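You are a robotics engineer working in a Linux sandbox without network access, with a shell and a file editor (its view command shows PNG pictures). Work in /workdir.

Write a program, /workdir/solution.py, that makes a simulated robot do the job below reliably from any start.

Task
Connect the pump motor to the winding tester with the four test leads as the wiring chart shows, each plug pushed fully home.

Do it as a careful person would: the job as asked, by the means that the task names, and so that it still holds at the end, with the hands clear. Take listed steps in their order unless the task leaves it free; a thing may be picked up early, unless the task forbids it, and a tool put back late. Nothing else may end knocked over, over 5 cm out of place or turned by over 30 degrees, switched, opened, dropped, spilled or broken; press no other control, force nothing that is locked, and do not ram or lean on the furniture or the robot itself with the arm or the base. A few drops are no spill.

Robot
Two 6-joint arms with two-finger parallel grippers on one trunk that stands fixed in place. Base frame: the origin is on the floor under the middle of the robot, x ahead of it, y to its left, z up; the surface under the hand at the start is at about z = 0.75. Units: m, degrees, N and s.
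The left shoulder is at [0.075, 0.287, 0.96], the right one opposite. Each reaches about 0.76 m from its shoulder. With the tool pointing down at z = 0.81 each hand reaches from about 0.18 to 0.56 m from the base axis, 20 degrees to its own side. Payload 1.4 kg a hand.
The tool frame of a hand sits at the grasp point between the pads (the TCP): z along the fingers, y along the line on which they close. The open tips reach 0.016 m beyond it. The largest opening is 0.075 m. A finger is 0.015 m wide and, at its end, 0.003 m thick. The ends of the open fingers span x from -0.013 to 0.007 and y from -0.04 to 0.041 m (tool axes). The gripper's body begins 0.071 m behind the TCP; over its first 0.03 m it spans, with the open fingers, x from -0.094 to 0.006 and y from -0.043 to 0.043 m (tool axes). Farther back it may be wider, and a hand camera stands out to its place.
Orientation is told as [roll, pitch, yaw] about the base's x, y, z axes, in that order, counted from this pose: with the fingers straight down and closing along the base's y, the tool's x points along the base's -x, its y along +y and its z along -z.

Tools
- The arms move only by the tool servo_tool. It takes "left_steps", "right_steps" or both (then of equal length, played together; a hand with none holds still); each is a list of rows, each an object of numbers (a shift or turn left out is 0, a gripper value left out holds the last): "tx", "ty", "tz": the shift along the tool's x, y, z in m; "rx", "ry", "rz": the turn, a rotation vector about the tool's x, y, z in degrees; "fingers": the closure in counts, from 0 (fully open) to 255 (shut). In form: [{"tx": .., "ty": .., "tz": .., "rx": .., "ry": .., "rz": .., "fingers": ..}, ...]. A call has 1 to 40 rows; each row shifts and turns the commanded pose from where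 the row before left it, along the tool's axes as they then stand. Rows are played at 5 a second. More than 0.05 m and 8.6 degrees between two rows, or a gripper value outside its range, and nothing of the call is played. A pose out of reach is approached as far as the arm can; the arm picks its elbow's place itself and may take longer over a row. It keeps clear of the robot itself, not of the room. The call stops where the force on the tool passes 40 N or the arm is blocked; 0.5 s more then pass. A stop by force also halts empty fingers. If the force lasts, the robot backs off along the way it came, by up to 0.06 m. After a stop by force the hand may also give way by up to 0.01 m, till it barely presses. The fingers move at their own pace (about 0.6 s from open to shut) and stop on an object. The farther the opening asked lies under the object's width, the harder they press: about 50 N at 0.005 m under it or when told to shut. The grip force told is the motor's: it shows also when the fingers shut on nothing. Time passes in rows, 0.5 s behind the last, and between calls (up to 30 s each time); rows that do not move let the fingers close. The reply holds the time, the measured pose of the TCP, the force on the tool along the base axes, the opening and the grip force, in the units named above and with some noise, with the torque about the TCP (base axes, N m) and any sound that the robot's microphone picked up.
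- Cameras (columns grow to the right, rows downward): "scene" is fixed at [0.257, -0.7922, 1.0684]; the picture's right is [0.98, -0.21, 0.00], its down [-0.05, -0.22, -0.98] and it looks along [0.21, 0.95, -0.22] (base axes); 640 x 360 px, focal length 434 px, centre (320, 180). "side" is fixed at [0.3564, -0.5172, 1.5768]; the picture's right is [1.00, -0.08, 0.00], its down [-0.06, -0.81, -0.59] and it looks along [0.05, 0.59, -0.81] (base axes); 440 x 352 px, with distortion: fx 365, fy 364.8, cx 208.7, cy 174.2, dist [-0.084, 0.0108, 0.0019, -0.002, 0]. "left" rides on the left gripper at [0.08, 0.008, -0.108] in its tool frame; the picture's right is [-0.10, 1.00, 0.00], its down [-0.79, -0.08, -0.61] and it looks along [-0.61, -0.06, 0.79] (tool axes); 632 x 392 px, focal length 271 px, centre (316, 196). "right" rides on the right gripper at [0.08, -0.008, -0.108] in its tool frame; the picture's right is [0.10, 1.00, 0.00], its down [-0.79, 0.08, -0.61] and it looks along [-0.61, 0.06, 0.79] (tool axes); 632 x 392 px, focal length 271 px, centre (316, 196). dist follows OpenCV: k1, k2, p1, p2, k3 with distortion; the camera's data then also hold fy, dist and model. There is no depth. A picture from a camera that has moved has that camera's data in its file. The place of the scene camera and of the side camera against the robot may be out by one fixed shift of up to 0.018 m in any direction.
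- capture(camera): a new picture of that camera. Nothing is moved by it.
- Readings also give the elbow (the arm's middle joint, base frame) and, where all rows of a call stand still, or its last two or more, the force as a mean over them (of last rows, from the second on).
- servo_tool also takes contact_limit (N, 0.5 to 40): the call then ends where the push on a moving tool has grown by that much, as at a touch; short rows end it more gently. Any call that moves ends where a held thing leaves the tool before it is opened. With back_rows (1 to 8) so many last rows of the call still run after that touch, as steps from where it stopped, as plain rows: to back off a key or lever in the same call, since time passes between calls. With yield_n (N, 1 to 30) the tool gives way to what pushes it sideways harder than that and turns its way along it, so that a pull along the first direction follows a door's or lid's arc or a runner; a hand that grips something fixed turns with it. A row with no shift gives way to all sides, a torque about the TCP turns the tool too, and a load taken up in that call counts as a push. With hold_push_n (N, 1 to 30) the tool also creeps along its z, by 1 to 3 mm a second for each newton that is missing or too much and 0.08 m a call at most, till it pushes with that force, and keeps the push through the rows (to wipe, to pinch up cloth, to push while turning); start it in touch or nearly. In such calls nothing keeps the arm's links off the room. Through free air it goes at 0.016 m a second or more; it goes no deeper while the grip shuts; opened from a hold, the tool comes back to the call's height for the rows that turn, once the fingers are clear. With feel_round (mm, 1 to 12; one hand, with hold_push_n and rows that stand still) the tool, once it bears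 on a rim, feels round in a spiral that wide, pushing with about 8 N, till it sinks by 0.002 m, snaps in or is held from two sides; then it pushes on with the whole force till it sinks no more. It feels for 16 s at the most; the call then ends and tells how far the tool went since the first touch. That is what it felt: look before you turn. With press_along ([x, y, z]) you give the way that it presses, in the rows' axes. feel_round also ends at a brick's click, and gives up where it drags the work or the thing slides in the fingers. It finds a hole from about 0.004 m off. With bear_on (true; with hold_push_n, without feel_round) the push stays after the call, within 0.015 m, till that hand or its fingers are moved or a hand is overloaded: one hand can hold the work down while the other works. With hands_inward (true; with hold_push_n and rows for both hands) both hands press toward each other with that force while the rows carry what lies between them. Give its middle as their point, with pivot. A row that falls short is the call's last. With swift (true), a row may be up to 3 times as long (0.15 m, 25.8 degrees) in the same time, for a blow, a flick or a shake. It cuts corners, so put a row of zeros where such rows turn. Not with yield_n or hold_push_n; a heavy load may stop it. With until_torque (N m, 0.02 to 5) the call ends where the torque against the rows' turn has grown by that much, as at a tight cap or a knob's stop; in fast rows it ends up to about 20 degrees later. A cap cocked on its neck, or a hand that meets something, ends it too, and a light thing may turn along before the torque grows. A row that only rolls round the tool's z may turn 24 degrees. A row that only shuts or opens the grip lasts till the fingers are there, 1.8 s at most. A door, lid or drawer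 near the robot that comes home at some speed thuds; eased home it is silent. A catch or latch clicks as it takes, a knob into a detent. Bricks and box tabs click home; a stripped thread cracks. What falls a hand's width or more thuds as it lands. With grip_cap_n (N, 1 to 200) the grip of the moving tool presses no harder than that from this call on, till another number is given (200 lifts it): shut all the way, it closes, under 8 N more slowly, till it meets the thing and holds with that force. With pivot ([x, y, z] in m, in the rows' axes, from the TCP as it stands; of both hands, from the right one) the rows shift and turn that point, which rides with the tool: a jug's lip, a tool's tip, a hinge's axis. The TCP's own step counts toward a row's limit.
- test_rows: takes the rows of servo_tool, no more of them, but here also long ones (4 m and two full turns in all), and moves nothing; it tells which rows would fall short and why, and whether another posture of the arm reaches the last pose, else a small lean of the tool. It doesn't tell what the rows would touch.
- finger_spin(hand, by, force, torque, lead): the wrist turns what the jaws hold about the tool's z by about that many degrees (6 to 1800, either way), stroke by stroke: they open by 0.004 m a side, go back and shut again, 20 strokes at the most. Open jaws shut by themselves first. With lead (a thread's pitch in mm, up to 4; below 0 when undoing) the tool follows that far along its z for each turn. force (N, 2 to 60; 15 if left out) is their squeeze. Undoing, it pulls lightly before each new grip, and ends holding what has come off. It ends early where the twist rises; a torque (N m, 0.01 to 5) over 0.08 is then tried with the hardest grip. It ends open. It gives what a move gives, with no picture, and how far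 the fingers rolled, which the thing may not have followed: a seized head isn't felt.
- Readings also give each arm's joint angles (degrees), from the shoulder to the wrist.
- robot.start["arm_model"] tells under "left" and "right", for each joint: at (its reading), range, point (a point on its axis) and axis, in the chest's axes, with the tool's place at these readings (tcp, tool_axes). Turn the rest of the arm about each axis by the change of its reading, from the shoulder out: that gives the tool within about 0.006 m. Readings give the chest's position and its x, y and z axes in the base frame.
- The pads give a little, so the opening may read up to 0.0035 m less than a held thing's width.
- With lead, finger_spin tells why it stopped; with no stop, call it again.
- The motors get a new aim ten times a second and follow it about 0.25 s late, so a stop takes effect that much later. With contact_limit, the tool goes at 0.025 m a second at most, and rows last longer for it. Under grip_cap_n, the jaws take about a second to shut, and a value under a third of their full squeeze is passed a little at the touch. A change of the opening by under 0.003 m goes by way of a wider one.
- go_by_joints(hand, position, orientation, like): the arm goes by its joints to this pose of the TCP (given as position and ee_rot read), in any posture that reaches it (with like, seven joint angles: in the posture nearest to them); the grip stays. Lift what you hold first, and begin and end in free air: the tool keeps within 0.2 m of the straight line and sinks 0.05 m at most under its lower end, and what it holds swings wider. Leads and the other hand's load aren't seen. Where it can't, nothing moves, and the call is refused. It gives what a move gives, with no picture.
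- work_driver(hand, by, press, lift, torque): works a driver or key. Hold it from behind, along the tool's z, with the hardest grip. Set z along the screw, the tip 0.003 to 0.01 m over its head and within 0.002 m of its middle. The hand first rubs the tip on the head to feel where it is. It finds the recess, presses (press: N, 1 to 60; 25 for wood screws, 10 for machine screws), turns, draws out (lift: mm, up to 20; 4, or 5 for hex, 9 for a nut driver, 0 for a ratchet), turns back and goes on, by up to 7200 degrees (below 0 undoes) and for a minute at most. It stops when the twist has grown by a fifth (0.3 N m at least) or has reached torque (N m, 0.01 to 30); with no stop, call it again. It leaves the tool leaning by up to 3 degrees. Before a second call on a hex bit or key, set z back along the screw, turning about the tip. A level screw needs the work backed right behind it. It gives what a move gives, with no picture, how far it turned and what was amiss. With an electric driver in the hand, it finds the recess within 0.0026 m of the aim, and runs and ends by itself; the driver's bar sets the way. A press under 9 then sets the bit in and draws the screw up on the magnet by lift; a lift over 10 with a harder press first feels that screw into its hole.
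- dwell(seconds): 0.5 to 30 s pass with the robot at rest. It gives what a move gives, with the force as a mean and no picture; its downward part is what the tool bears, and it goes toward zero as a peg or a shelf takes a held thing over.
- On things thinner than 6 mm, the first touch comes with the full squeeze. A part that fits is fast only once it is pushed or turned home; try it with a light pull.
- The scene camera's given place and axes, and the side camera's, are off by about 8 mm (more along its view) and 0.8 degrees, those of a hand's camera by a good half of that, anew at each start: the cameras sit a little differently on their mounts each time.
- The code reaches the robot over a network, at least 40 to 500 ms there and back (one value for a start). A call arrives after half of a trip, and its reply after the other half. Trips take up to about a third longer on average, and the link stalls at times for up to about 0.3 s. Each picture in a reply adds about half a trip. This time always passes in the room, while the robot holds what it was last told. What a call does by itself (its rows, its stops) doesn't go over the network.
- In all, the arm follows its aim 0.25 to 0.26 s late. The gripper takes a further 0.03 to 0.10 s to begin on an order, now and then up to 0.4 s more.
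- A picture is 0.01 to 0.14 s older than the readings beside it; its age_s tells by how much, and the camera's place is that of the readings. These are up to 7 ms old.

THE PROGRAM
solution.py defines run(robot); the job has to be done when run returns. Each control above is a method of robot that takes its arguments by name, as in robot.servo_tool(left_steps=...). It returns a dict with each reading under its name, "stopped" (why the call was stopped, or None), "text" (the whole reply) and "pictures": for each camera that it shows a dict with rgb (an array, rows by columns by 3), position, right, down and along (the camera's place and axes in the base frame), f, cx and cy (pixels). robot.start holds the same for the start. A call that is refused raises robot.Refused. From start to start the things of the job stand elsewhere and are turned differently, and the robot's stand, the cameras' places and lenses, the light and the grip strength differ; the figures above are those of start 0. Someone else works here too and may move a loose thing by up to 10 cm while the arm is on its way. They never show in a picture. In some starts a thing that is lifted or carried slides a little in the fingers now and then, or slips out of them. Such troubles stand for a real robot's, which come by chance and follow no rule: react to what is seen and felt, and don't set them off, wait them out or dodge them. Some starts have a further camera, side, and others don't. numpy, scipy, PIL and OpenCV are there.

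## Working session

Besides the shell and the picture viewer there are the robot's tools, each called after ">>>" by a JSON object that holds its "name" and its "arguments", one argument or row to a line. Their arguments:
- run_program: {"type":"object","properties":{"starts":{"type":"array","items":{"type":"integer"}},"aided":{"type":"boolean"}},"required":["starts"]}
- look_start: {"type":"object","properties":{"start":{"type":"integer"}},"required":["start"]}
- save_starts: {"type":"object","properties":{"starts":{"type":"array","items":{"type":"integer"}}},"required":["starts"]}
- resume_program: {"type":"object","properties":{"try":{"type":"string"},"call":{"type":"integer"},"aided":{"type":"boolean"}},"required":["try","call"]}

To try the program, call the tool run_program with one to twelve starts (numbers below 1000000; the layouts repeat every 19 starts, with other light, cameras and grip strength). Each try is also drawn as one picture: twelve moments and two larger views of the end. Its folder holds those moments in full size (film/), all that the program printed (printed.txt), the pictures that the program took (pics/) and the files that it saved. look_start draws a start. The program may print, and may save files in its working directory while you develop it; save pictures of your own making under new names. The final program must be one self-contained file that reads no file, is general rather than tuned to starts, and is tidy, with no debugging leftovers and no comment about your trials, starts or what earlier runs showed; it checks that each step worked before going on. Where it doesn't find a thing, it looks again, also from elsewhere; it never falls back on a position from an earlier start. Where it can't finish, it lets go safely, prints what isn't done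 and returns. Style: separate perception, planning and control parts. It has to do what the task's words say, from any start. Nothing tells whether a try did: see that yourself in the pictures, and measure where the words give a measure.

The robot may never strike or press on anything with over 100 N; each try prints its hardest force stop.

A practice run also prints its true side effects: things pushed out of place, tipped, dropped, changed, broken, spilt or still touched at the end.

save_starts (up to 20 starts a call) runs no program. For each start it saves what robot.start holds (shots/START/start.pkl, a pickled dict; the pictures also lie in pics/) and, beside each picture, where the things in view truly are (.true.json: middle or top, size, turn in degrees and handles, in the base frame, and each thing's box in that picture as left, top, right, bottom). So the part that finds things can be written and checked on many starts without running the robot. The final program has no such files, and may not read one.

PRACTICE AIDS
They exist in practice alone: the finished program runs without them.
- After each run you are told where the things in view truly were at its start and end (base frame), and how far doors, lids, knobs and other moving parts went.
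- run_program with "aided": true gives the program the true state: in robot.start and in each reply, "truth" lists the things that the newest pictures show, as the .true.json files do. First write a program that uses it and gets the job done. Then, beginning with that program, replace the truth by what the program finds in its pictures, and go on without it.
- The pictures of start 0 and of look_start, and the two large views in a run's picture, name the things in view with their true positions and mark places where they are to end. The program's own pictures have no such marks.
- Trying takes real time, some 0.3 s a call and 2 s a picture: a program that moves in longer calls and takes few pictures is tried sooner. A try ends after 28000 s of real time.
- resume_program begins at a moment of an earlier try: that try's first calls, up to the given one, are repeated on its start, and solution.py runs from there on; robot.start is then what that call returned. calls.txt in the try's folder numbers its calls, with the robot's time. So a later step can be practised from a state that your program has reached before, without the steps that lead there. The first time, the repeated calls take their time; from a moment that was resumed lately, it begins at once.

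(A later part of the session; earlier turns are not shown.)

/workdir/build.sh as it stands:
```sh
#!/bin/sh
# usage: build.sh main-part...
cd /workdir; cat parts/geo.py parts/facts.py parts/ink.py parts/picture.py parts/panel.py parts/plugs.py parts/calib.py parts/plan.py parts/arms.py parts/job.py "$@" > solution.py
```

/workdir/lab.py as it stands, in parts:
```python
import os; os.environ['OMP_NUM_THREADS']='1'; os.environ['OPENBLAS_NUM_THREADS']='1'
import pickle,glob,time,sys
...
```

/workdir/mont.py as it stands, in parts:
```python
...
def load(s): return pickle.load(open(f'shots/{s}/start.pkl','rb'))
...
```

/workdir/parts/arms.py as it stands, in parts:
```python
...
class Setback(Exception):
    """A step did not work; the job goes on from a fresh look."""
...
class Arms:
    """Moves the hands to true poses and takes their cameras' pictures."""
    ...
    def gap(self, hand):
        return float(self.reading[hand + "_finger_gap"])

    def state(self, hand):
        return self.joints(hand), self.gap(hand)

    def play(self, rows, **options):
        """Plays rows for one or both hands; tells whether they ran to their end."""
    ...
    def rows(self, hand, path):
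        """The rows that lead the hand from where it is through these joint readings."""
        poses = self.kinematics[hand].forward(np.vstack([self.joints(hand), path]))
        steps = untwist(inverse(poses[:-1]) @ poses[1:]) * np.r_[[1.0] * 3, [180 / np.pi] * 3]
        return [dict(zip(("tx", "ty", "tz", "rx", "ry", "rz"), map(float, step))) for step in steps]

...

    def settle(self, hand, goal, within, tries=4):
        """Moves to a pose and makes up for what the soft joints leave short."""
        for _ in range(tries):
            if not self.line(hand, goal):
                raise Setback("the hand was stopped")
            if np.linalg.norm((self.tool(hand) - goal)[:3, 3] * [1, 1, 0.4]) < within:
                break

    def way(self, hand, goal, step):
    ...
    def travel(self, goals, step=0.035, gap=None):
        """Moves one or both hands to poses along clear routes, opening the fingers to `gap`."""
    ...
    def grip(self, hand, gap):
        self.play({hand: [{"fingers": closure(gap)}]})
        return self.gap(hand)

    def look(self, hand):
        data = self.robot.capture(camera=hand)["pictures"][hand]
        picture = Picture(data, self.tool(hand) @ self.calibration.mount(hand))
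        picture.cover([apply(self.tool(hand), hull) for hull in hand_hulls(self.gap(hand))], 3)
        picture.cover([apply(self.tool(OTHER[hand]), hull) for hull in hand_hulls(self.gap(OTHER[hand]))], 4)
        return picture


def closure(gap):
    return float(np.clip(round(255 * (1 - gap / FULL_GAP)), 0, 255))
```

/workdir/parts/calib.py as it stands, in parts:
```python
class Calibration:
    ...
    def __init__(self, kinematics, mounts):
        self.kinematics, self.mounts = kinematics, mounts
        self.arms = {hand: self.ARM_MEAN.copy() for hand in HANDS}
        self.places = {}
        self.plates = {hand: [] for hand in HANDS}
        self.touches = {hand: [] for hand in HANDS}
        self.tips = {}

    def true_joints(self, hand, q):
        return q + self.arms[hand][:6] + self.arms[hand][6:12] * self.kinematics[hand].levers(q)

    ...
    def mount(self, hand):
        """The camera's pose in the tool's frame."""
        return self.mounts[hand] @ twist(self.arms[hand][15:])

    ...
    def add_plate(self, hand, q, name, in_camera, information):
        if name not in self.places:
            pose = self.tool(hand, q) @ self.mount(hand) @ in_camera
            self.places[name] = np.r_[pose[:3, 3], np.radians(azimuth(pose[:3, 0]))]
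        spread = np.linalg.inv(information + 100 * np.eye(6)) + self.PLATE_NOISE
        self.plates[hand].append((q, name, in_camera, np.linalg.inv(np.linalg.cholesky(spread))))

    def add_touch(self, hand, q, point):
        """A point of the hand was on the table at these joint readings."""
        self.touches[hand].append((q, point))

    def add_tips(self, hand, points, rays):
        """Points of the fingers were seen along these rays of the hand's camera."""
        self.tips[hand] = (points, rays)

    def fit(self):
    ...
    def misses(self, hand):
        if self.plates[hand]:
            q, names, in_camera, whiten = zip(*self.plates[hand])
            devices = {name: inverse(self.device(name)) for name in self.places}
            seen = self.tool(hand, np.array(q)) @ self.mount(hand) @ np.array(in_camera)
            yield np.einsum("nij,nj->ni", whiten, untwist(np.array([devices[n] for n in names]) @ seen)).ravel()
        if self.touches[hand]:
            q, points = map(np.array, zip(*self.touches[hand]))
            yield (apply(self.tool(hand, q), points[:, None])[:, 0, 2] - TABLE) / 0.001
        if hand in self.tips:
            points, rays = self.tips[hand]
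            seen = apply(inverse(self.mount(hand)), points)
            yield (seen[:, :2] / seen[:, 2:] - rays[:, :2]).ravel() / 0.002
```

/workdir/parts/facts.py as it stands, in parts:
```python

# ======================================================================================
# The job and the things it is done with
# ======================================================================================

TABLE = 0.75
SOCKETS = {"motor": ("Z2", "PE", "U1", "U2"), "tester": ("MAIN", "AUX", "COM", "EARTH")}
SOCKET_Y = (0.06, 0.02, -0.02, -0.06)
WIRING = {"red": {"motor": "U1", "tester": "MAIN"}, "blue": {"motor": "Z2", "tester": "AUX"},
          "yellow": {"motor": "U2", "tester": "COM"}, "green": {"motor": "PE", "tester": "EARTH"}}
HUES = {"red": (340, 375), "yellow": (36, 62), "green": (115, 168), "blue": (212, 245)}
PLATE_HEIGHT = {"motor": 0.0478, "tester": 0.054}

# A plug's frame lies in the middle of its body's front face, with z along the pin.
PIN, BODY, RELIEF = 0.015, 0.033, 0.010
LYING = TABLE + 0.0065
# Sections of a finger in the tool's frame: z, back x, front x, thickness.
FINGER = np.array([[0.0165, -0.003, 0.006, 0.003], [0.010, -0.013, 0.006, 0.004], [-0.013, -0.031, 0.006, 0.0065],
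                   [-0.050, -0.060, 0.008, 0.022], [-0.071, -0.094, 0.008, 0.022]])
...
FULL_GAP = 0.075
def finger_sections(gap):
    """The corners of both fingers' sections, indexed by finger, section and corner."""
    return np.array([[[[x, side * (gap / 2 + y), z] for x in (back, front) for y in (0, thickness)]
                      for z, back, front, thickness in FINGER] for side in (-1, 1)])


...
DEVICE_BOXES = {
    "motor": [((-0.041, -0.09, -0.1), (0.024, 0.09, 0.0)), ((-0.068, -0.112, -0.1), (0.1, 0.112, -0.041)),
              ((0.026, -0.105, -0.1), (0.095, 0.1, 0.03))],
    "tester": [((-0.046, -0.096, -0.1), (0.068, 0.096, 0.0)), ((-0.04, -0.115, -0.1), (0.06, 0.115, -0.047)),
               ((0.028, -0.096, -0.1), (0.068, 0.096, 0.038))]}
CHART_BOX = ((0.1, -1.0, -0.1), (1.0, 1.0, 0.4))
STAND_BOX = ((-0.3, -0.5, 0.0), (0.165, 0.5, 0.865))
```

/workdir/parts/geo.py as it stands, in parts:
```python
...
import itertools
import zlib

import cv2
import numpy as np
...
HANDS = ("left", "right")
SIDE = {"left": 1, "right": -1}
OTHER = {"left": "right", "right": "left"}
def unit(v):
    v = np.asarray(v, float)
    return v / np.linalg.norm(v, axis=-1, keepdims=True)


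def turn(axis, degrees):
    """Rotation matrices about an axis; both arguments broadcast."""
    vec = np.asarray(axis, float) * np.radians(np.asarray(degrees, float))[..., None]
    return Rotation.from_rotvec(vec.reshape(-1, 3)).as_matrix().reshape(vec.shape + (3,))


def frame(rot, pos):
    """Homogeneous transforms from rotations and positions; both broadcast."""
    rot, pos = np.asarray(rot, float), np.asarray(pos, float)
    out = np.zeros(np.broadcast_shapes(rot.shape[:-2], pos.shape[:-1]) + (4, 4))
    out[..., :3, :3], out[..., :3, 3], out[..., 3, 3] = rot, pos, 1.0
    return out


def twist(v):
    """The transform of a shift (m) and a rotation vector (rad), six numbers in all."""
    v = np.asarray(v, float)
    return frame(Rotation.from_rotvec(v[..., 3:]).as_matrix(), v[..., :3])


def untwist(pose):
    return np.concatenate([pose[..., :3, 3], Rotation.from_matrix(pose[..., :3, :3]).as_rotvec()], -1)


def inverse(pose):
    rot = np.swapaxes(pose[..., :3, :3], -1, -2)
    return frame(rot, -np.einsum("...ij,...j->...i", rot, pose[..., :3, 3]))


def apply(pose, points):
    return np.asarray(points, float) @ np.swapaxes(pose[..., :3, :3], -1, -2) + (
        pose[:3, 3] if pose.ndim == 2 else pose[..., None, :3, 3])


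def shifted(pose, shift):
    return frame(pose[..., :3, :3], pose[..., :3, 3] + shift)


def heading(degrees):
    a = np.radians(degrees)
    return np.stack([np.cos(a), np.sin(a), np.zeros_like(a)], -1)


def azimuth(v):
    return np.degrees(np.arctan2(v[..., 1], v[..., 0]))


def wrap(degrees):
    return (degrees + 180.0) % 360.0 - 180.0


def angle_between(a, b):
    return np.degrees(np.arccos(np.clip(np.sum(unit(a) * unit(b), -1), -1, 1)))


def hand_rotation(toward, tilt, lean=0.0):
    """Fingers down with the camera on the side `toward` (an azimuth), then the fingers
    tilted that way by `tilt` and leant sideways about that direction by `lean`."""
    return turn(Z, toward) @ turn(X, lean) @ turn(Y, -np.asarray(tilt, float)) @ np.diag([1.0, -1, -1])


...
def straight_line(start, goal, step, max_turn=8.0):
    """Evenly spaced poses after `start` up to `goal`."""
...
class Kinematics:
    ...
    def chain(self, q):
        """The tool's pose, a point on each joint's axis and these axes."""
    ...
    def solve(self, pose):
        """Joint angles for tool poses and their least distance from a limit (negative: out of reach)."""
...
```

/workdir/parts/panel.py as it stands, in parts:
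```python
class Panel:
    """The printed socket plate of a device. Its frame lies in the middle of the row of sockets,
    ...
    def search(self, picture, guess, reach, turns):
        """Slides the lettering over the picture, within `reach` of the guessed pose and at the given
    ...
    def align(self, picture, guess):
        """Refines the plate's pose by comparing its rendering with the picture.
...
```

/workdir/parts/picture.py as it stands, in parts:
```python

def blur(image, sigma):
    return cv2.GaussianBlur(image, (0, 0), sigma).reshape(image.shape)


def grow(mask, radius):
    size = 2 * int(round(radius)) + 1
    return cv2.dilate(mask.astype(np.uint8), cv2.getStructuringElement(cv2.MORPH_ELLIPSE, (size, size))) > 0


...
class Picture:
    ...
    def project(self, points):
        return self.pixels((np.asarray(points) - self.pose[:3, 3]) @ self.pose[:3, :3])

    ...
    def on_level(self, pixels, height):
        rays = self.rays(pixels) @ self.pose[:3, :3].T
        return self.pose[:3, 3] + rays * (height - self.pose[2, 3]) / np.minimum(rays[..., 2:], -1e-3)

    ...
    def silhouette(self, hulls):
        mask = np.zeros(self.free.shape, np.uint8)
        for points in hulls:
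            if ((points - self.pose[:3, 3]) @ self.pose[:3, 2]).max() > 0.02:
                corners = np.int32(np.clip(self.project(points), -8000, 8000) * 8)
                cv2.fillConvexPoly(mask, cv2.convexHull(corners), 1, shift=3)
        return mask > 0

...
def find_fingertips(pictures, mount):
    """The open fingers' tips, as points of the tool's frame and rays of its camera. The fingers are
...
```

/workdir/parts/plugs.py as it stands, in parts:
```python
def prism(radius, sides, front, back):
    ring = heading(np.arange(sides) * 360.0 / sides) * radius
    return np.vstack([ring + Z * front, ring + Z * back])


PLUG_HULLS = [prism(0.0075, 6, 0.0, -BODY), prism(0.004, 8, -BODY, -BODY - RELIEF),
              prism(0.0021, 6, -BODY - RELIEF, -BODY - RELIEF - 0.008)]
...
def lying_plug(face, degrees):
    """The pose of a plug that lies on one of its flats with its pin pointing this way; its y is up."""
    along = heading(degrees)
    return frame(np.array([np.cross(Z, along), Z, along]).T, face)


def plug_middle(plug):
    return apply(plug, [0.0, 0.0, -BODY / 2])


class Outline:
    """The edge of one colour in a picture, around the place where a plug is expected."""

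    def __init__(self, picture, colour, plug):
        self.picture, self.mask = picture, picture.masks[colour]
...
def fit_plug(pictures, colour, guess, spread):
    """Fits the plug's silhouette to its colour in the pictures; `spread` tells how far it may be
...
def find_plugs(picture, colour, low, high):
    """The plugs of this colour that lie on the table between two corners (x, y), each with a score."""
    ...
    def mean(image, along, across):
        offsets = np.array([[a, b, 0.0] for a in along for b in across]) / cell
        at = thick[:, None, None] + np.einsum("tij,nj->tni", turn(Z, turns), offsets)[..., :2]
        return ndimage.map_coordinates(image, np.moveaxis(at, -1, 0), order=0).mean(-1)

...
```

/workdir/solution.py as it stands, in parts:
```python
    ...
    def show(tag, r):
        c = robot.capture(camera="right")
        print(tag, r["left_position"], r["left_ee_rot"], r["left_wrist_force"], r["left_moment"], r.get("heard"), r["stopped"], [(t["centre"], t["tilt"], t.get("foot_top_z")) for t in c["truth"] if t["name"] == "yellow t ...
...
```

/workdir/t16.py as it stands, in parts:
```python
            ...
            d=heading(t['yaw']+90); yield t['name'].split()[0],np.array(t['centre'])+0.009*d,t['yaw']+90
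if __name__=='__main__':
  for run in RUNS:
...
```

View /workdir/viz/a.png

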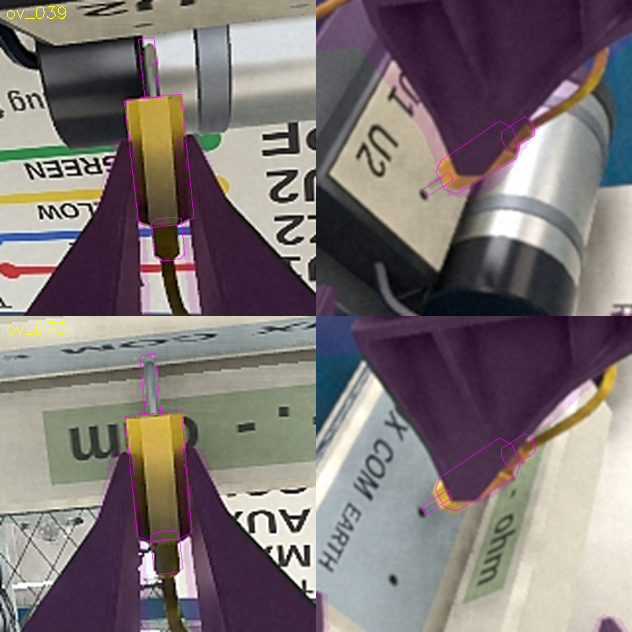

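```bash
cd /workdir && cp -r parts parts_old1 && python - <<'E'
import re
def sub(path, old, new, cnt=1):
    s=open(path).read(); assert old in s,(path,old); open(path,'w').write(s.replace(old,new,cnt))
sub('parts/facts.py','PLATE_HEIGHT = {"motor": 0.0478, "tester": 0.054}','PLATE_HEIGHT = {"motor": 0.0478, "tester": 0.054}\nSEAT_HEIGHT = {"motor": 0.001, "tester": 0.003}')
sub('parts/picture.py','\n\ndef blur(','''

# ======================================================================================
# Perception
# ======================================================================================

def blur(''')
sub('parts/plugs.py','''    along = heading(degrees)
    return frame(np.array([np.cross(Z, along), Z, along]).T, face)


def plug_middle(plug):
    return apply(plug, [0.0, 0.0, -BODY / 2])
''','''    along = heading(degrees)
    return frame(np.stack([np.cross(Z, along), Z + 0 * along, along], -1), face)


def standing_plug(face, toward):
    """The pose of a plug with its pin down, as fingers that point `toward` hold it."""
    return frame(np.array([np.cross(heading(toward), Z), -heading(toward), -Z]).T, face)


def plug_middle(plug):
    return plug[..., :3, 3] - plug[..., :3, 2] * BODY / 2
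''')
s=open('parts/plugs.py').read()
s+='''

def find_cables(picture, colour, plugs):
    """Places (x, y) on the table that show this colour, apart from these plugs."""
    hidden = grow(picture.silhouette([apply(plug, hull) for plug in plugs for hull in PLUG_HULLS[:2]]), 2)
    places = picture.on_level(np.argwhere(picture.masks[colour] & ~hidden)[:, ::-1], TABLE + 0.003)[:, :2]
    places = places[(np.abs(places - [0.4, 0.0]) < [0.25, 0.6]).all(1)]
    return np.unique(np.round(places / 0.003), axis=0) * 0.003
'''
open('parts/plugs.py','w').write(s)
sub('parts/calib.py','''        self.tips = {}
''','''        self.sightings = {hand: [] for hand in HANDS}
        self.tips = {}
''')
sub('parts/calib.py','''    def add_tips(''','''    def add_sighting(self, hand, q, point, name, on_plate):
        """A point of the hand was seen at this place in a plate's frame."""
        self.sightings[hand].append((q, point, name, on_plate))

    def add_tips(''')
sub('parts/calib.py','''        if hand in self.tips:''','''        if self.sightings[hand]:
            q, points, names, on_plate = zip(*self.sightings[hand])
            places = [apply(self.device(name), place) for name, place in zip(names, on_plate)]
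            yield (apply(self.tool(hand, np.array(q)), np.array(points)[:, None])[:, 0] - places).ravel() / 0.0012
        if hand in self.tips:''')
sub('parts/geo.py','import zlib\n','import zlib\nfrom collections import Counter, namedtuple\n')
E
cat > parts/plan.py <<'E'


# ======================================================================================
# Planning
# ======================================================================================

PICK_GAP, HELD_GAP, FREE_GAP, SHUT_GAP = 0.030, 0.0135, 0.024, 0.002
GRIP_BACK = 0.013
HOVER = 0.008

# Short spans first, so that a finished lead hardly ever hangs low over an empty socket.
ENDS = [("red", "motor"), ("red", "tester"), ("yellow", "motor"), ("yellow", "tester"),
        ("blue", "tester"), ("blue", "motor"), ("green", "tester"), ("green", "motor")]

Layout = namedtuple("Layout", "plugs cables")
Step = namedtuple("Step", "cost end hand plug spot")


def best(cost):
    """The index of the least cost, or None if all are infinite."""
    return int(np.argmin(cost)) if np.isfinite(cost).any() else None


def shortfall(value, wanted, least):
    """A cost that grows from 0 at the wanted value to 1 at the least one and is infinite below."""
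    return np.where(value < least, np.inf, np.clip((wanted - value) / (wanted - least), 0, 1) ** 2)


def combinations(*values):
    return np.array(list(itertools.product(*values)), float).T


def hand_points(gap):
    """Points on a gripper, and spheres (x, y, z, radius) around its motor and camera."""
    points = []
    for z in (0.0165, 0.010, 0.0, -0.011, -0.022, -0.034, -0.05, -0.071):
        back, front, thickness = (np.interp(-z, -FINGER[:, 0], FINGER[:, i]) for i in (1, 2, 3))
        points += [[x, side * (gap / 2 + thickness), z, 0.0] for side in (-1, 1)
                   for x in np.linspace(back, front, 2 + int((front - back) / 0.025))]
    points += [[x, y, z, 0.0] for x in (-0.094, -0.043, 0.008) for y in (-0.05, 0, 0.05) for z in (-0.1, -0.071)]
    return np.array(points + [[-0.044, 0, -0.12, 0.036], [-0.044, 0, -0.165, 0.045], [0.087, 0, -0.117, 0.022],
                              [0.055, 0, -0.115, 0.012], [0.025, 0, -0.115, 0.012]])


def hand_spheres(gap):
    """Spheres that enclose a gripper; the first four are at its fingertips."""
    fingers = [[x, side * (gap / 2 + y), z, radius] for x, y, z, radius in (
        (-0.002, 0.002, 0.005, 0.013), (-0.012, 0.003, -0.018, 0.021), (-0.015, 0.008, -0.05, 0.028),
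        (-0.06, 0.008, -0.06, 0.032)) for side in (-1, 1)]
    body = [[x, y, -0.083, 0.034] for x in (-0.068, -0.02) for y in (-0.025, 0.025)]
    return np.vstack([fingers, body, hand_points(gap)[-5:]])


def box_distance(points, pose, low, high):
    beyond = np.abs(apply(inverse(pose), points) - np.add(low, high) / 2) - np.subtract(high, low) / 2
    return np.linalg.norm(np.maximum(beyond, 0), axis=-1) + np.minimum(beyond.max(-1), 0)


class Room:
    """What the arms have to keep clear of, and the poses that they can take in it."""

    def __init__(self, calibration):
        self.calibration = calibration
        self.plugged = set()

    def socket(self, colour, device):
        """Where a plug's face is once it is home."""
        index = SOCKETS[device].index(WIRING[colour][device])
        return apply(self.calibration.device(device), [0.0, SOCKET_Y[index], SEAT_HEIGHT[device]])

    def boxes(self, working_at):
        """The obstacles. The arcs of the plugged leads count too, except for a hand that works at a socket."""
        boxes = [(np.eye(4), *STAND_BOX)]
        for name in self.calibration.places:
            boxes += [(self.calibration.device(name), *box) for box in DEVICE_BOXES[name] + [CHART_BOX]]
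        sockets = np.array([self.socket(*end) for end in self.plugged if end != working_at])
        boxes += [(np.eye(4), socket - [0.008, 0.008, 0.0], socket + [0.008, 0.008, 0.05]) for socket in sockets]
        if len(sockets) and not working_at:
            boxes.append((np.eye(4), sockets.min(0) - [0.015, 0.03, 0.0], sockets.max(0) + [0.03, 0.03, 0.075]))
        return boxes

    def spheres(self, hand, q, on_hand):
        """Centres and radii for the arm and for these spheres of its hand."""
        calibration = self.calibration
        tool, joints, _ = calibration.kinematics[hand].chain(calibration.true_joints(hand, q))
        links = [joints[..., i, :] + share * (joints[..., i + 1, :] - joints[..., i, :])
                 for i in (1, 2) for share in (0.25, 0.5, 0.75, 1.0)] + [joints[..., 4, :]]
        centres = np.concatenate([apply(tool, on_hand[:, :3]), np.stack(links, -2)], -2)
        return centres + calibration.arms[hand][12:15], np.r_[on_hand[:, 3], [0.05] * 8, 0.04]

    def clearances(self, hand, q, gap, other=None, working_at=None):
        """The arm's distance from the table, from what stands on it, and from the other arm, which is
        given by its joints and its gap."""
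        centres, radii = self.spheres(hand, q, hand_points(gap))
        table = (centres[..., 2] - radii).min(-1) - TABLE
        things = np.min([(box_distance(centres, *box) - radii).min(-1) for box in self.boxes(working_at)], 0)
        if other is None:
            return table, things, np.ones_like(table)
        centres, radii = self.spheres(hand, q, hand_spheres(gap))
        others, sizes = self.spheres(OTHER[hand], other[0], hand_spheres(other[1]))
        apart = np.linalg.norm(centres[..., None, :] - others, axis=-1) - radii[:, None] - sizes
        return table, things, apart.min((-1, -2))

    def strain(self, hand, tools, gap, height=(0.0, -1.0), distance=(0.009, 0.002), other=None, working_at=None):
        """A cost for each tool pose: how near it takes the arm to its limits and to obstacles. `height` and
        `distance` are the wanted and the least clearance from the table and from what stands on it."""
        q, margin = self.calibration.joints(hand, tools)
        cost = shortfall(margin, 9.0, 2.0)
        within = np.isfinite(cost)
        if within.any():
            table, things, arm = self.clearances(hand, q[within], gap, other, working_at)
            cost[within] += shortfall(table, *height) + shortfall(things, *distance) + shortfall(arm, 0.05, 0.025)
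        return cost

    def route(self, hand, start, goal, gap, other):
        """Joint waypoints from start to goal: straight if that is clear, else by raised detours."""
        ends = np.array([start, goal])
        places = self.calibration.tool(hand, ends)[:, :3, 3]
        at_ends = np.array(self.clearances(hand, ends, gap, other)) - 0.002

        def cost(a, b):
            q = np.linspace(a, b, 3 + int(np.abs(b - a).max() / 4))
            away = np.linalg.norm(self.calibration.tool(hand, q)[:, None, :3, 3] - places, axis=-1)
            wanted = np.minimum((at_ends[:, None] + 0.25 * np.maximum(away - 0.02, 0)).min(-1), [[0.05], [0.03], [0.04]])
            lack = np.maximum(wanted - self.clearances(hand, q, gap, other), 0)
            return np.abs(b - a).max() + 1e4 * lack.max(1).sum() + 1e6 * (lack > np.maximum(0.6 * wanted, 0.002)).any()

        options = [(cost(start, goal), [goal])]
        if options[0][0] > np.abs(goal - start).max() + 20:
            back, aside, up = combinations((0, 0.06, 0.12), (0, 0.08), (0, 0.05, 0.11, 0.18))
            detours = []
            for q in (start, (start + goal) / 2, goal):
                tools = shifted(self.calibration.tool(hand, q), np.c_[-back, aside * SIDE[hand], up])
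                vias, margin = self.calibration.joints(hand, tools)
                detours += [(cost(start, via), cost(via, goal), via) for via in vias[margin > 1.0]]
            options += [(out + home + 10, [via, goal]) for out, home, via in detours]
            firsts = sorted(detours, key=lambda d: d[0] + 0.05 * d[1])[:5]
            lasts = sorted(detours, key=lambda d: d[1] + 0.05 * d[0])[:5]
            options += [(a[0] + cost(a[2], b[2]) + b[1] + 20, [a[2], b[2], goal]) for a in firsts for b in lasts]
        price, waypoints = min(options, key=lambda option: option[0])
        return waypoints if price < 1e6 else None


def mirrored(hand, toward, tilt, x, y, z):
    """A pose that is told for the left hand, or its mirror image for the right one."""
    return frame(hand_rotation(toward * SIDE[hand], tilt), [x, y * SIDE[hand], z])


def grasp_pose(plug, tilt, lean=0.0, skew=0.0):
    """The tool's pose with its open fingers astride a lying plug, 1 mm over the table, and the
    plug's pose in the tool's frame once they have shut."""
    toward = azimuth(plug[..., :3, 2]) + skew
    rot = hand_rotation(toward, tilt, lean)
    along = heading(toward)
    corners = finger_sections(PICK_GAP)[:, :2].reshape(-1, 3) @ np.swapaxes(rot, -1, -2)
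    up = -hand_rotation(toward, 0.0, lean)[..., :, 2]
    middle = plug_middle(plug)
    rise = (TABLE + 0.001 - corners[..., 2].min(-1) - middle[..., 2]) / up[..., 2]
    ahead = np.einsum("...ij,...j->...i", corners, along).max(-1)
    tool = frame(rot, middle + up * rise[..., None] + along * (BODY / 2 - GRIP_BACK - ahead)[..., None])
    pin = along * np.sign(np.sum(along * plug[..., :3, 2], -1, keepdims=True))
    return tool, inverse(tool) @ frame(np.stack([np.cross(up, pin), up, pin], -1), middle + pin * BODY / 2)


USUAL_HOLD = grasp_pose(lying_plug([0.0, 0.0, LYING], 0.0), 30.0)[1]


def clutter(layout, but=None):
    """Places (x, y) of all that lies on the table, but for one plug."""
    on_plug = [[x, 0.0, z] for x in (-0.005, 0.005) for z in np.arange(-BODY - RELIEF, PIN, 0.003)]
    plugs = [apply(plug, on_plug)[:, :2] for own in layout.plugs.values() for plug in own
             if but is None or np.linalg.norm(plug_middle(plug) - plug_middle(but)) > 0.01]
    return np.vstack(plugs + list(layout.cables.values()))


def crowding(plugs, places, along, across):
    """How many of the places lie within these ranges along and to either side of each lying plug."""
    offsets = places - plugs[..., None, :2, 3]
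    ahead = np.sum(offsets * plugs[..., None, :2, 2], -1)
    aside = np.abs(np.sum(offsets * plugs[..., None, :2, 0], -1))
    return ((along[0] < ahead) & (ahead < along[1]) & (across[0] < aside) & (aside < across[1])).sum(-1)


def grasp_costs(room, hand, tools):
    return room.strain(hand, tools, PICK_GAP) + room.strain(hand, shifted(tools, 0.05 * Z), PICK_GAP)


def direct_grasps(room, hand, plug):
    """Grasps after which the plug can be put in: costs, tool poses and poses in the hand."""
    tilt, lean, skew = combinations((26, 29, 32), (-10, 0, 10), (-16, -8, 0, 8, 16))
    tools, in_hand = grasp_pose(plug, tilt, lean, skew)
    return ((tilt - 31) / 7) ** 2 + (lean / 10) ** 2 + (skew / 14) ** 2 + grasp_costs(room, hand, tools), tools, in_hand


def carrying_grasps(room, hand, plug):
    """Any grasps by which the plug can be moved on the table: costs, tool poses and poses in the hand."""
    tilt, skew = combinations((-30, -15, 0, 15, 30), (-15, 0, 15, 165, 180, 195))
    tools, in_hand = grasp_pose(plug, tilt, np.zeros_like(tilt), skew)
    return ((tilt - 15) / 40) ** 2 + (wrap(2 * skew) / 35) ** 2 + grasp_costs(room, hand, tools), tools, in_hand


def upright(in_hand, face, toward):
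    """The tool's pose that stands the held plug's face at this place, the fingers pointing `toward`."""
    down = in_hand[..., :3, 2]
    ahead = unit(Z - down * down[..., 2:])
    rot = turn(Z, toward) @ np.stack([ahead, np.cross(ahead, down), -down], -2)
    return frame(rot, face - np.einsum("...ij,...j->...i", rot, in_hand[..., :3, 3]))


def standoff(home):
    """The pose in front of and above a socket, from which the hand comes and to which it leaves."""
    return shifted(home, 0.045 * Z - 0.05 * unit(home[..., :3, 2] * [1, 1, 0]))


def plan_insertion(room, hand, in_hand, end):
    """The cost and the heading of the best way for this hand to put a plug in."""
    swing = np.arange(-45.0, 46.0, 5.0)
    toward = azimuth(room.calibration.device(end[1])[:3, 0]) + swing
    home = upright(in_hand, room.socket(*end), toward)
    cost = (swing / 45) ** 2 + room.strain(hand, home, FREE_GAP, (0.03, 0.014), working_at=end)
    for tools in (shifted(home, (PIN + HOVER) * Z), standoff(home)):
        cost += room.strain(hand, tools, FREE_GAP, working_at=end)
    return cost.min(), toward[cost.argmin()]


def plan_spots(room, layout, end, plug):
    """The best places to lay a plug down so that a hand can then take it and put it in, with their costs."""
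    x, y, degrees = combinations(np.arange(0.32, 0.45, 0.03), np.arange(-0.2, 0.21, 0.04), range(0, 360, 20))
    spots = lying_plug(np.c_[x, y, np.full_like(x, LYING)] + heading(degrees) * BODY / 2, degrees)
    cost = np.full(len(spots), np.inf)
    for hand in HANDS:
        taking = plan_insertion(room, hand, USUAL_HOLD, end)[0]
        if np.isfinite(taking):
            ease = [room.strain(hand, grasp_pose(spots, 30.0, 0.0, skew)[0], PICK_GAP, distance=(0.03, 0.01))
                    for skew in (-12, 12)]
            cost = np.minimum(cost, taking + 2 * np.max(ease, 0))
    colour = end[0]
    lead = np.vstack([layout.cables[colour], plug[None, :2, 3]]).mean(0)
    cost += (angle_between(spots[:, :2, 2], spots[:, :2, 3] - lead) / 90) ** 2
    cost += (wrap(degrees - azimuth(plug[:3, 2])) / 120) ** 2 + 4 * np.linalg.norm(spots[:, :2, 3] - plug[:2, 3], axis=1)
    cost += np.minimum(0.3 * crowding(spots, clutter(layout, plug), (-0.06, 0.03), (-1, 0.035)), 4)
    order = np.argsort(cost)[:120]
    return cost[order], spots[order]


def laying_costs(room, hand, in_hand, spots):
    """The cost of laying down at each spot a plug that is held in each of these ways."""
    tools = spots @ inverse(in_hand)[..., None, :, :]
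    return grasp_costs(room, hand, tools.reshape(-1, 4, 4)).reshape(tools.shape[:-2])


def plan_step(room, layout, end, setbacks):
    """The best next step toward one end of a lead: to put a loose plug in, or first to lay it elsewhere.
    Returns None if no hand can grip a plug of this colour."""
    steps = []
    for plug in layout.plugs[end[0]]:
        crowded = min(0.5 * crowding(plug, clutter(layout, plug), (-0.04, -0.006), (0.009, 0.021)), 3)
        spot_costs, spots = plan_spots(room, layout, end, plug)
        for hand in HANDS:
            cost, _, in_hand = direct_grasps(room, hand, plug)
            cost = cost.min() + plan_insertion(room, hand, in_hand[cost.argmin()], end)[0]
            steps.append(Step(cost + crowded + setbacks[end, hand, False], end, hand, plug, None))
            cost, _, in_hand = carrying_grasps(room, hand, plug)
            few = np.argsort(cost)[:6]
            if np.isfinite(cost[few[0]]):
                cost = (cost[few, None] + laying_costs(room, hand, in_hand[few], spots)).min(0) + spot_costs
                steps.append(Step(3 + cost.min() + crowded + setbacks[end, hand, True], end, hand, plug,
                                  spots[cost.argmin()]))
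    return min((step for step in steps if np.isfinite(step.cost)), key=lambda step: step.cost, default=None)


def plan_view(room, hand, socket, around, other):
    """A pose from which this hand's camera sees a socket from about this direction, past the plugs and
    the other arm; None if there is none."""
    distance, swing, elevation, roll, beside = combinations(
        (0.17, 0.2, 0.24, 0.28), (-30, -15, 0, 15, 30), (26, 34, 42, 52), range(-180, 180, 20), (-24, 0, 24))
    back = heading(around + swing) * np.cos(np.radians(elevation))[:, None] + Z * np.sin(np.radians(elevation))[:, None]
    right = unit(np.cross(back, Z))
    rot = np.stack([right, np.cross(right, back), -back], -1) @ turn(Z, roll) @ turn(Y, beside) @ turn(X, -20.0)
    target = socket + 0.015 * Z
    tools = frame(rot, target + back * distance[:, None]) @ inverse(room.calibration.mount(hand))
    cost = 12 * distance + (swing / 30) ** 2 + ((elevation - 30) / 20) ** 2 + (beside / 60) ** 2
    cost += 2 * room.strain(hand, tools, SHUT_GAP, (0.07, 0.04), (0.04, 0.022), other)
    centres, radii = room.spheres(OTHER[hand], other[0], hand_spheres(other[1])[4:])
    plugs = [room.socket(*end) + height * Z for end in room.plugged for height in (0.006, 0.018, 0.03, 0.042)]
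    for centre, radius in list(zip(centres, radii - 0.008)) + [(centre, 0.008) for centre in plugs]:
        if np.linalg.norm((centre - socket)[:2]) > 0.01:
            clear = np.linalg.norm(np.cross(back, centre - target), axis=-1) - radius
            cost += 2 * np.clip(1 - clear / 0.012, 0, 1) * (back @ (centre - target) > 0)
    index = best(cost)
    return None if index is None else tools[index]
E
python - <<'E'
def sub(path, old, new, cnt=1):
    s=open(path).read(); assert old in s,(path,old); open(path,'w').write(s.replace(old,new,cnt))
p='/workdir/parts/arms.py'
sub(p,'''    def settle(self, hand, goal, within, tries=4):
        """Moves to a pose and makes up for what the soft joints leave short."""
        for _ in range(tries):
            if not self.line(hand, goal):
                raise Setback("the hand was stopped")
            if np.linalg.norm((self.tool(hand) - goal)[:3, 3] * [1, 1, 0.4]) < within:
                break
''','''    def settle(self, hand, goal):
        """Moves straight to a pose and makes up for what the soft joints leave short."""
        for _ in range(3):
            if not self.line(hand, goal):
                raise Setback("the hand was stopped")
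            if np.linalg.norm((self.tool(hand) - goal)[:3, 3] * [1, 1, 0.4]) < 0.0013:
                break

    def nudge(self, hand, shift):
        """Shifts the tool straight, as far as the arm can."""
        path, margin = self.calibration.joints(hand, straight_line(self.tool(hand), shifted(self.tool(hand), shift), 0.015))
        path = path[np.minimum.accumulate(margin) > -3.0]
        return len(path) > 0 and self.play({hand: self.rows(hand, path)})

    def lower(self, hand, goal, beyond):
        """Feels its way down to a pose and at most `beyond` it; tells how high over the pose it met something.
        The joints' friction can feel like a touch, so a stop that comes early is tried again."""
        for _ in range(4):
            before = self.tool(hand)[2, 3]
            touched = not self.line(hand, shifted(goal, -beyond * Z), 0.004, contact_limit=5)
            height = self.tool(hand)[2, 3]
            if not touched or height < goal[2, 3] + 0.004 or before - height < 0.001:
                break
        return height - goal[2, 3] if touched else None

    def press(self, hand, force, feel):
        """Pushes down, feeling round for a hole; tells whether something snapped in."""
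        down = [float(v) for v in -self.tool(hand)[2, :3]]
        self.play({hand: [{"tx": 0.0}] * 3}, hold_push_n=force, feel_round=feel, press_along=down)
        return "snap" in str(self.reading.get("heard"))
''')
sub(p,'''        self.play({hand: [{"fingers": closure(gap)}]})
        return self.gap(hand)
''','''        self.play({hand: [{"fingers": closure(gap)}]})

    def holds(self, hand):
        return self.gap(hand) > 0.003 and self.reading[hand + "_finger_force"] > 15
''')
E
cat > parts/job.py <<'E'


Hold = namedtuple("Hold", "hand end pose")


class Job:
    """Finds the devices and the leads, and puts the plugs in one by one."""

    # Poses of the left hand (camera's side, tilt, x, y, z); the right hand takes their mirror images.
    REST = (180, 0, 0.29, 0.34, 1.0)
    SURVEY = [(180, -8, 0.42, 0.14, 1.0), (125, 0, 0.43, 0.14, 0.94), (235, 0, 0.40, 0.16, 0.95),
              (180, -35, 0.46, 0.15, 0.93), (180, -55, 0.47, 0.16, 0.91)]
    WIDER_SURVEY = [(180, -8, 0.40, 0.28, 1.0), (150, -15, 0.36, 0.2, 1.0), (210, -15, 0.36, 0.2, 1.0)]
    LOOKOUTS = [(180, -4, 0.32, 0.13, 0.97), (180, 12, 0.42, 0.15, 1.0), (180, 0, 0.33, 0.32, 0.97),
                (90, 15, 0.42, 0.14, 0.98), (250, 15, 0.42, 0.2, 0.98)]

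    def __init__(self, robot):
        self.arms = Arms(robot)
        self.calibration, self.room = self.arms.calibration, self.arms.room
        self.panels = {name: Panel(name) for name in SOCKETS}
        self.layout = self.hold = None
        self.setbacks = Counter()

    # ---- Looking

    def look_with_both(self, pose):
        self.arms.travel({hand: mirrored(hand, *pose) for hand in HANDS}, gap=FULL_GAP)
        return {hand: self.arms.look(hand) for hand in HANDS}

    def sight_plate(self, hand, picture, name, reach):
        """Measures a plate in a picture for the calibration; returns the measurement, or None."""
        panel = self.panels[name]
        if name in self.calibration.places:
            guess, score = panel.search(picture, self.calibration.device(name), (reach, reach), range(-8, 9, 4))
        else:
            guess = frame(np.eye(3), [0.55, 0.0, TABLE + PLATE_HEIGHT[name]])
            guess, score = panel.search(picture, guess, (0.12, 0.42), range(-24, 25, 4))
        found = panel.align(picture, guess) if score > 0.42 else None
        trace("plate", hand, name, score, found and found[2])
        if found and found[2] > 0.86:
            self.calibration.add_plate(hand, self.arms.joints(hand), name, *found[:2])
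            return found[:2]
        return None

    def survey(self):
        """Finds both devices and calibrates the arms on them."""
        pictures = []
        for pose in self.SURVEY + self.WIDER_SURVEY:
            if pose in self.WIDER_SURVEY and len(self.calibration.places) == len(SOCKETS):
                break
            pictures.append(self.look_with_both(pose))
            for hand, name in itertools.product(HANDS, SOCKETS):
                self.sight_plate(hand, pictures[-1][hand], name, 0.04)
            self.calibration.fit()
        pictures.append(self.look_with_both(self.LOOKOUTS[0]))
        for hand in HANDS:
            tips = find_fingertips([pair[hand] for pair in pictures], self.calibration.mounts[hand])
            if tips:
                self.calibration.add_tips(hand, *tips)
        self.calibration.fit()
        trace("survey", self.calibration.places, self.calibration.arms, list(self.calibration.tips))
        return len(self.calibration.places) == len(SOCKETS)

    def anchored_look(self, hand, device):
        """A picture whose camera is placed by the plate in it, if the plate can be made out."""
        picture = self.arms.look(hand)
        plate = self.calibration.device(device)
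        expected = inverse(picture.pose) @ plate
        found = self.panels[device].align(picture, plate)
        trace("plate", hand, device, found and found[2])
        if found and found[2] > 0.86:
            in_camera, information, _ = found
            self.calibration.add_plate(hand, self.arms.joints(hand), device, in_camera, information)
            prior = np.diag(1 / np.array([0.003, 0.003, 0.003, 0.01, 0.01, 0.01]) ** 2)
            change = np.linalg.solve(information + prior, information @ untwist(inverse(expected) @ in_camera))
            picture.pose = plate @ inverse(expected @ twist(change))
            trace("anchor", hand, change)
        return picture

    def read_table(self, pictures):
        """The loose plugs and the cables that these pictures show."""
        plugs = {colour: [] for colour in WIRING}
        for colour, own in plugs.items():
            found = [f for picture in pictures for f in find_plugs(picture, colour, (0.18, -0.5), (0.62, 0.5))]
            for plug, score in sorted(found, key=lambda f: -f[1]):
                middle = plug_middle(plug)
                free = all(box_distance(middle, *box) > 0.003 for box in self.room.boxes(None))
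                if free and score > 0.9 and all(np.linalg.norm(middle - plug_middle(known)) > 0.014 for known in own):
                    own.append(plug)
                    trace("loose", colour, plug[:3, 3], azimuth(plug[:3, 2]), score)
        cables = {colour: np.vstack([find_cables(picture, colour, own) for picture in pictures])
                  for colour, own in plugs.items()}
        return Layout(plugs, cables)

    def next_step(self):
        """Looks over the table, from more places if need be, until there is a plug to work on."""
        pictures = []
        for pose in self.LOOKOUTS:
            pictures += self.look_with_both(pose).values()
            self.layout = self.read_table(pictures)
            for end in sorted(self.open_ends(), key=lambda end: self.setbacks[end] // 2):
                step = plan_step(self.room, self.layout, end, self.setbacks)
                if step:
                    trace("STEP", step.cost, step.end, step.hand, step.plug[:3, 3], step.spot is not None and (step.spot[:3, 3], azimuth(step.spot[:3, 2])))
                    return step
        return None

    def open_ends(self):
        return [end for end in ENDS if end not in self.room.plugged]

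    def find_again(self, hand, colour, plug):
        place = plug_middle(plug)
        found = [f for f, _ in find_plugs(self.arms.look(hand), colour, place - 0.06, place + 0.06)]
        if not found:
            raise Setback("the plug is not where it was")
        return min(found, key=lambda f: np.linalg.norm(plug_middle(f) - place))

    def check_hold(self):
        """Sees how the plug sits in the fingers now."""
        hand, end, pose = self.hold
        if not self.arms.holds(hand):
            raise Setback("the plug has slipped out")
        tool = self.arms.tool(hand)
        picture = self.arms.look(hand)
        plug, [(visible, agreement)] = fit_plug([picture], end[0], tool @ pose, [0.0012, 0.002, 0.006, 0.1, 0.04, 0.1])
        trace("hold", self.arms.gap(hand), untwist(inverse(tool @ pose) @ plug), visible, agreement)
        overlay([picture], plug)
        if visible > 0.4 and agreement > 0.5:
            self.hold = Hold(hand, end, inverse(tool) @ plug)

    def watch_plug(self, expected):
        """Where the other hand's camera sees the held plug, or None if it has no good view of it."""
        hand, (colour, device), _ = self.hold
        picture = self.anchored_look(OTHER[hand], device)
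        plug, [(visible, agreement)] = fit_plug([picture], colour, expected, [0.0012, 0.005, 0.003, 0.06, 0.015, 0.05])
        trace("watch", untwist(inverse(expected) @ plug), visible, agreement, "tip", apply(plug, PIN * Z) - self.room.socket(colour, device), plug[:3, 2])
        overlay([picture], plug)
        return plug if visible > 0.08 and agreement > 0.6 else None

    def plug_height(self, picture, end):
        """How far a plug stands out of its socket: infinite if it is not there, None if the view is blocked."""
        socket = self.room.socket(*end)
        plug, [(visible, agreement)] = fit_plug([picture], end[0], standing_plug(socket, 0.0),
                                                [0.0008, 0.0008, 0.006, 0.05, 0.05, 0.3])
        trace("seat", end, plug[:3, 3] - socket, plug[:3, 2], visible, agreement)
        overlay([picture], plug)
        if visible < 0.5:
            return None
        return plug[2, 3] - socket[2] if agreement > 0.55 else np.inf

    # ---- Handling

    def pick(self, step):
        """Grips a lying plug and lifts it."""
        arms, hand, plug = self.arms, step.hand, step.plug

        def choose():
            if step.spot is None:
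                cost, tools, in_hand = direct_grasps(self.room, hand, plug)
            else:
                cost, tools, in_hand = carrying_grasps(self.room, hand, plug)
                cost += np.minimum(laying_costs(self.room, hand, in_hand, step.spot[None])[:, 0], 5)
            index = best(cost)
            if index is None:
                raise Setback("the plug cannot be gripped")
            return tools[index], in_hand[index]

        arms.travel({OTHER[hand]: mirrored(OTHER[hand], *self.REST)})
        tool, in_hand = choose()
        for _ in range(3):
            arms.travel({hand: shifted(tool, 0.035 * Z)}, gap=PICK_GAP)
            plug = self.find_again(hand, step.end[0], plug)
            before, (tool, in_hand) = tool, choose()
            trace("hover", plug[:3, 3], azimuth(plug[:3, 2]), (tool - before)[:3, 3])
            if np.abs(tool - before)[:3, 3].max() < 0.015 and np.abs(tool - before).max() < 0.2:
                break
        else:
            raise Setback("the plug does not stay put")
        arms.settle(hand, shifted(tool, 0.018 * Z))
        height = arms.lower(hand, tool, 0.008)
        trace("touch", height, (arms.tool(hand) - tool)[:3, 3])
        if height is not None and height > 0.007:
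            raise Setback("a finger came down on something")
        if height is not None:
            corners = finger_sections(PICK_GAP)[:, :2].reshape(-1, 3)
            self.calibration.add_touch(hand, arms.joints(hand), corners[apply(arms.tool(hand), corners)[:, 2].argmin()])
            arms.nudge(hand, 0.001 * Z)
        arms.grip(hand, 0.0)
        if not 0.011 < arms.gap(hand) < 0.0165:
            arms.grip(hand, PICK_GAP)
            raise Setback("the grip is not on the plug")
        self.hold = Hold(hand, step.end, in_hand)
        arms.nudge(hand, 0.05 * Z)
        self.check_hold()

    def lay_down(self, spot=None):
        """Lays the held plug on the table, in this place if the hand can reach it."""
        arms, (hand, end, in_hand) = self.arms, self.hold
        costs, spots = plan_spots(self.room, self.layout, end, arms.tool(hand) @ in_hand)
        if spot is not None:
            costs, spots = np.r_[0.0, costs], np.concatenate([[spot], spots])
        index = best(costs + laying_costs(self.room, hand, in_hand, spots))
        if index is None:
            raise Setback("there is no place to lay the plug")
        tool = spots[index] @ inverse(in_hand)
        arms.travel({hand: shifted(tool, 0.04 * Z)}, step=0.025)
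        arms.line(hand, shifted(tool, 0.014 * Z))
        height = arms.lower(hand, tool, 0.008)
        trace("laid", height)
        arms.grip(hand, PICK_GAP)
        self.hold = None
        arms.nudge(hand, 0.05 * Z)

    def aim(self, toward):
        """Brings the pin just over its hole, by what the other hand's camera sees."""
        arms, (hand, end, in_hand) = self.arms, self.hold
        socket = self.room.socket(*end)
        error = np.eye(4)
        arms.settle(hand, upright(in_hand, socket + (PIN + HOVER) * Z, toward))
        for attempt in range(3):
            plug = self.watch_plug(error @ arms.tool(hand) @ in_hand)
            if plug is not None:
                error = plug @ inverse(arms.tool(hand) @ in_hand)
                self.calibration.add_sighting(hand, arms.joints(hand), in_hand[:3, 3], end[1],
                                              apply(inverse(self.calibration.device(end[1])), plug[:3, 3]))
            if attempt and (plug is None or np.linalg.norm((apply(plug, PIN * Z) - socket)[:2]) < 0.0013):
                break
            arms.settle(hand, inverse(error) @ upright(in_hand, socket + (PIN + 0.002) * Z, toward))

    def insert(self):
        """Puts the held plug in its socket and lets go of it."""
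        arms, (hand, end, _) = self.arms, self.hold
        watcher = OTHER[hand]

        def plan():
            cost, toward = plan_insertion(self.room, hand, self.hold.pose, end)
            if not np.isfinite(cost):
                raise Setback("the plug sits badly in the fingers")
            return toward, upright(self.hold.pose, self.room.socket(*end), toward)

        toward, home = plan()
        arms.travel({hand: standoff(home)}, step=0.025)
        view = plan_view(self.room, watcher, self.room.socket(*end), toward + 110 * SIDE[watcher],
                         (self.calibration.joints(hand, shifted(home, PIN * Z))[0], HELD_GAP))
        if view is not None:
            arms.travel({watcher: view}, gap=SHUT_GAP)
        for feel in (4, 5, 7):
            self.check_hold()
            toward, home = plan()
            self.aim(toward)
            start = arms.tool(hand)
            snapped = arms.press(hand, 20, feel)
            trace("pushed", snapped, (arms.tool(hand) - start)[:3, 3])
            if not snapped and start[2, 3] - arms.tool(hand)[2, 3] > 0.011:
                snapped = arms.press(hand, 28, 1)
                trace("pushed", snapped, (arms.tool(hand) - start)[:3, 3])
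            if snapped:
                break
            arms.line(hand, shifted(start, 0.006 * Z))
            self.calibration.fit()
        else:
            arms.line(hand, standoff(home))
            raise Setback("the plug does not go in")
        arms.grip(hand, FREE_GAP)
        self.hold = None
        self.room.plugged.add(end)
        arms.nudge(hand, -0.035 * heading(toward))
        arms.nudge(hand, 0.04 * Z - 0.04 * heading(toward))
        self.plug_height(self.anchored_look(watcher, end[1]), end)
        self.calibration.fit()

    def withdraw(self):
        """Lays down what a hand still holds and takes both hands back to their own sides."""
        arms = self.arms
        if self.hold:
            hand = self.hold.hand
            arms.travel({OTHER[hand]: mirrored(OTHER[hand], *self.REST)})
            if arms.holds(hand):
                self.lay_down()
            self.hold = None
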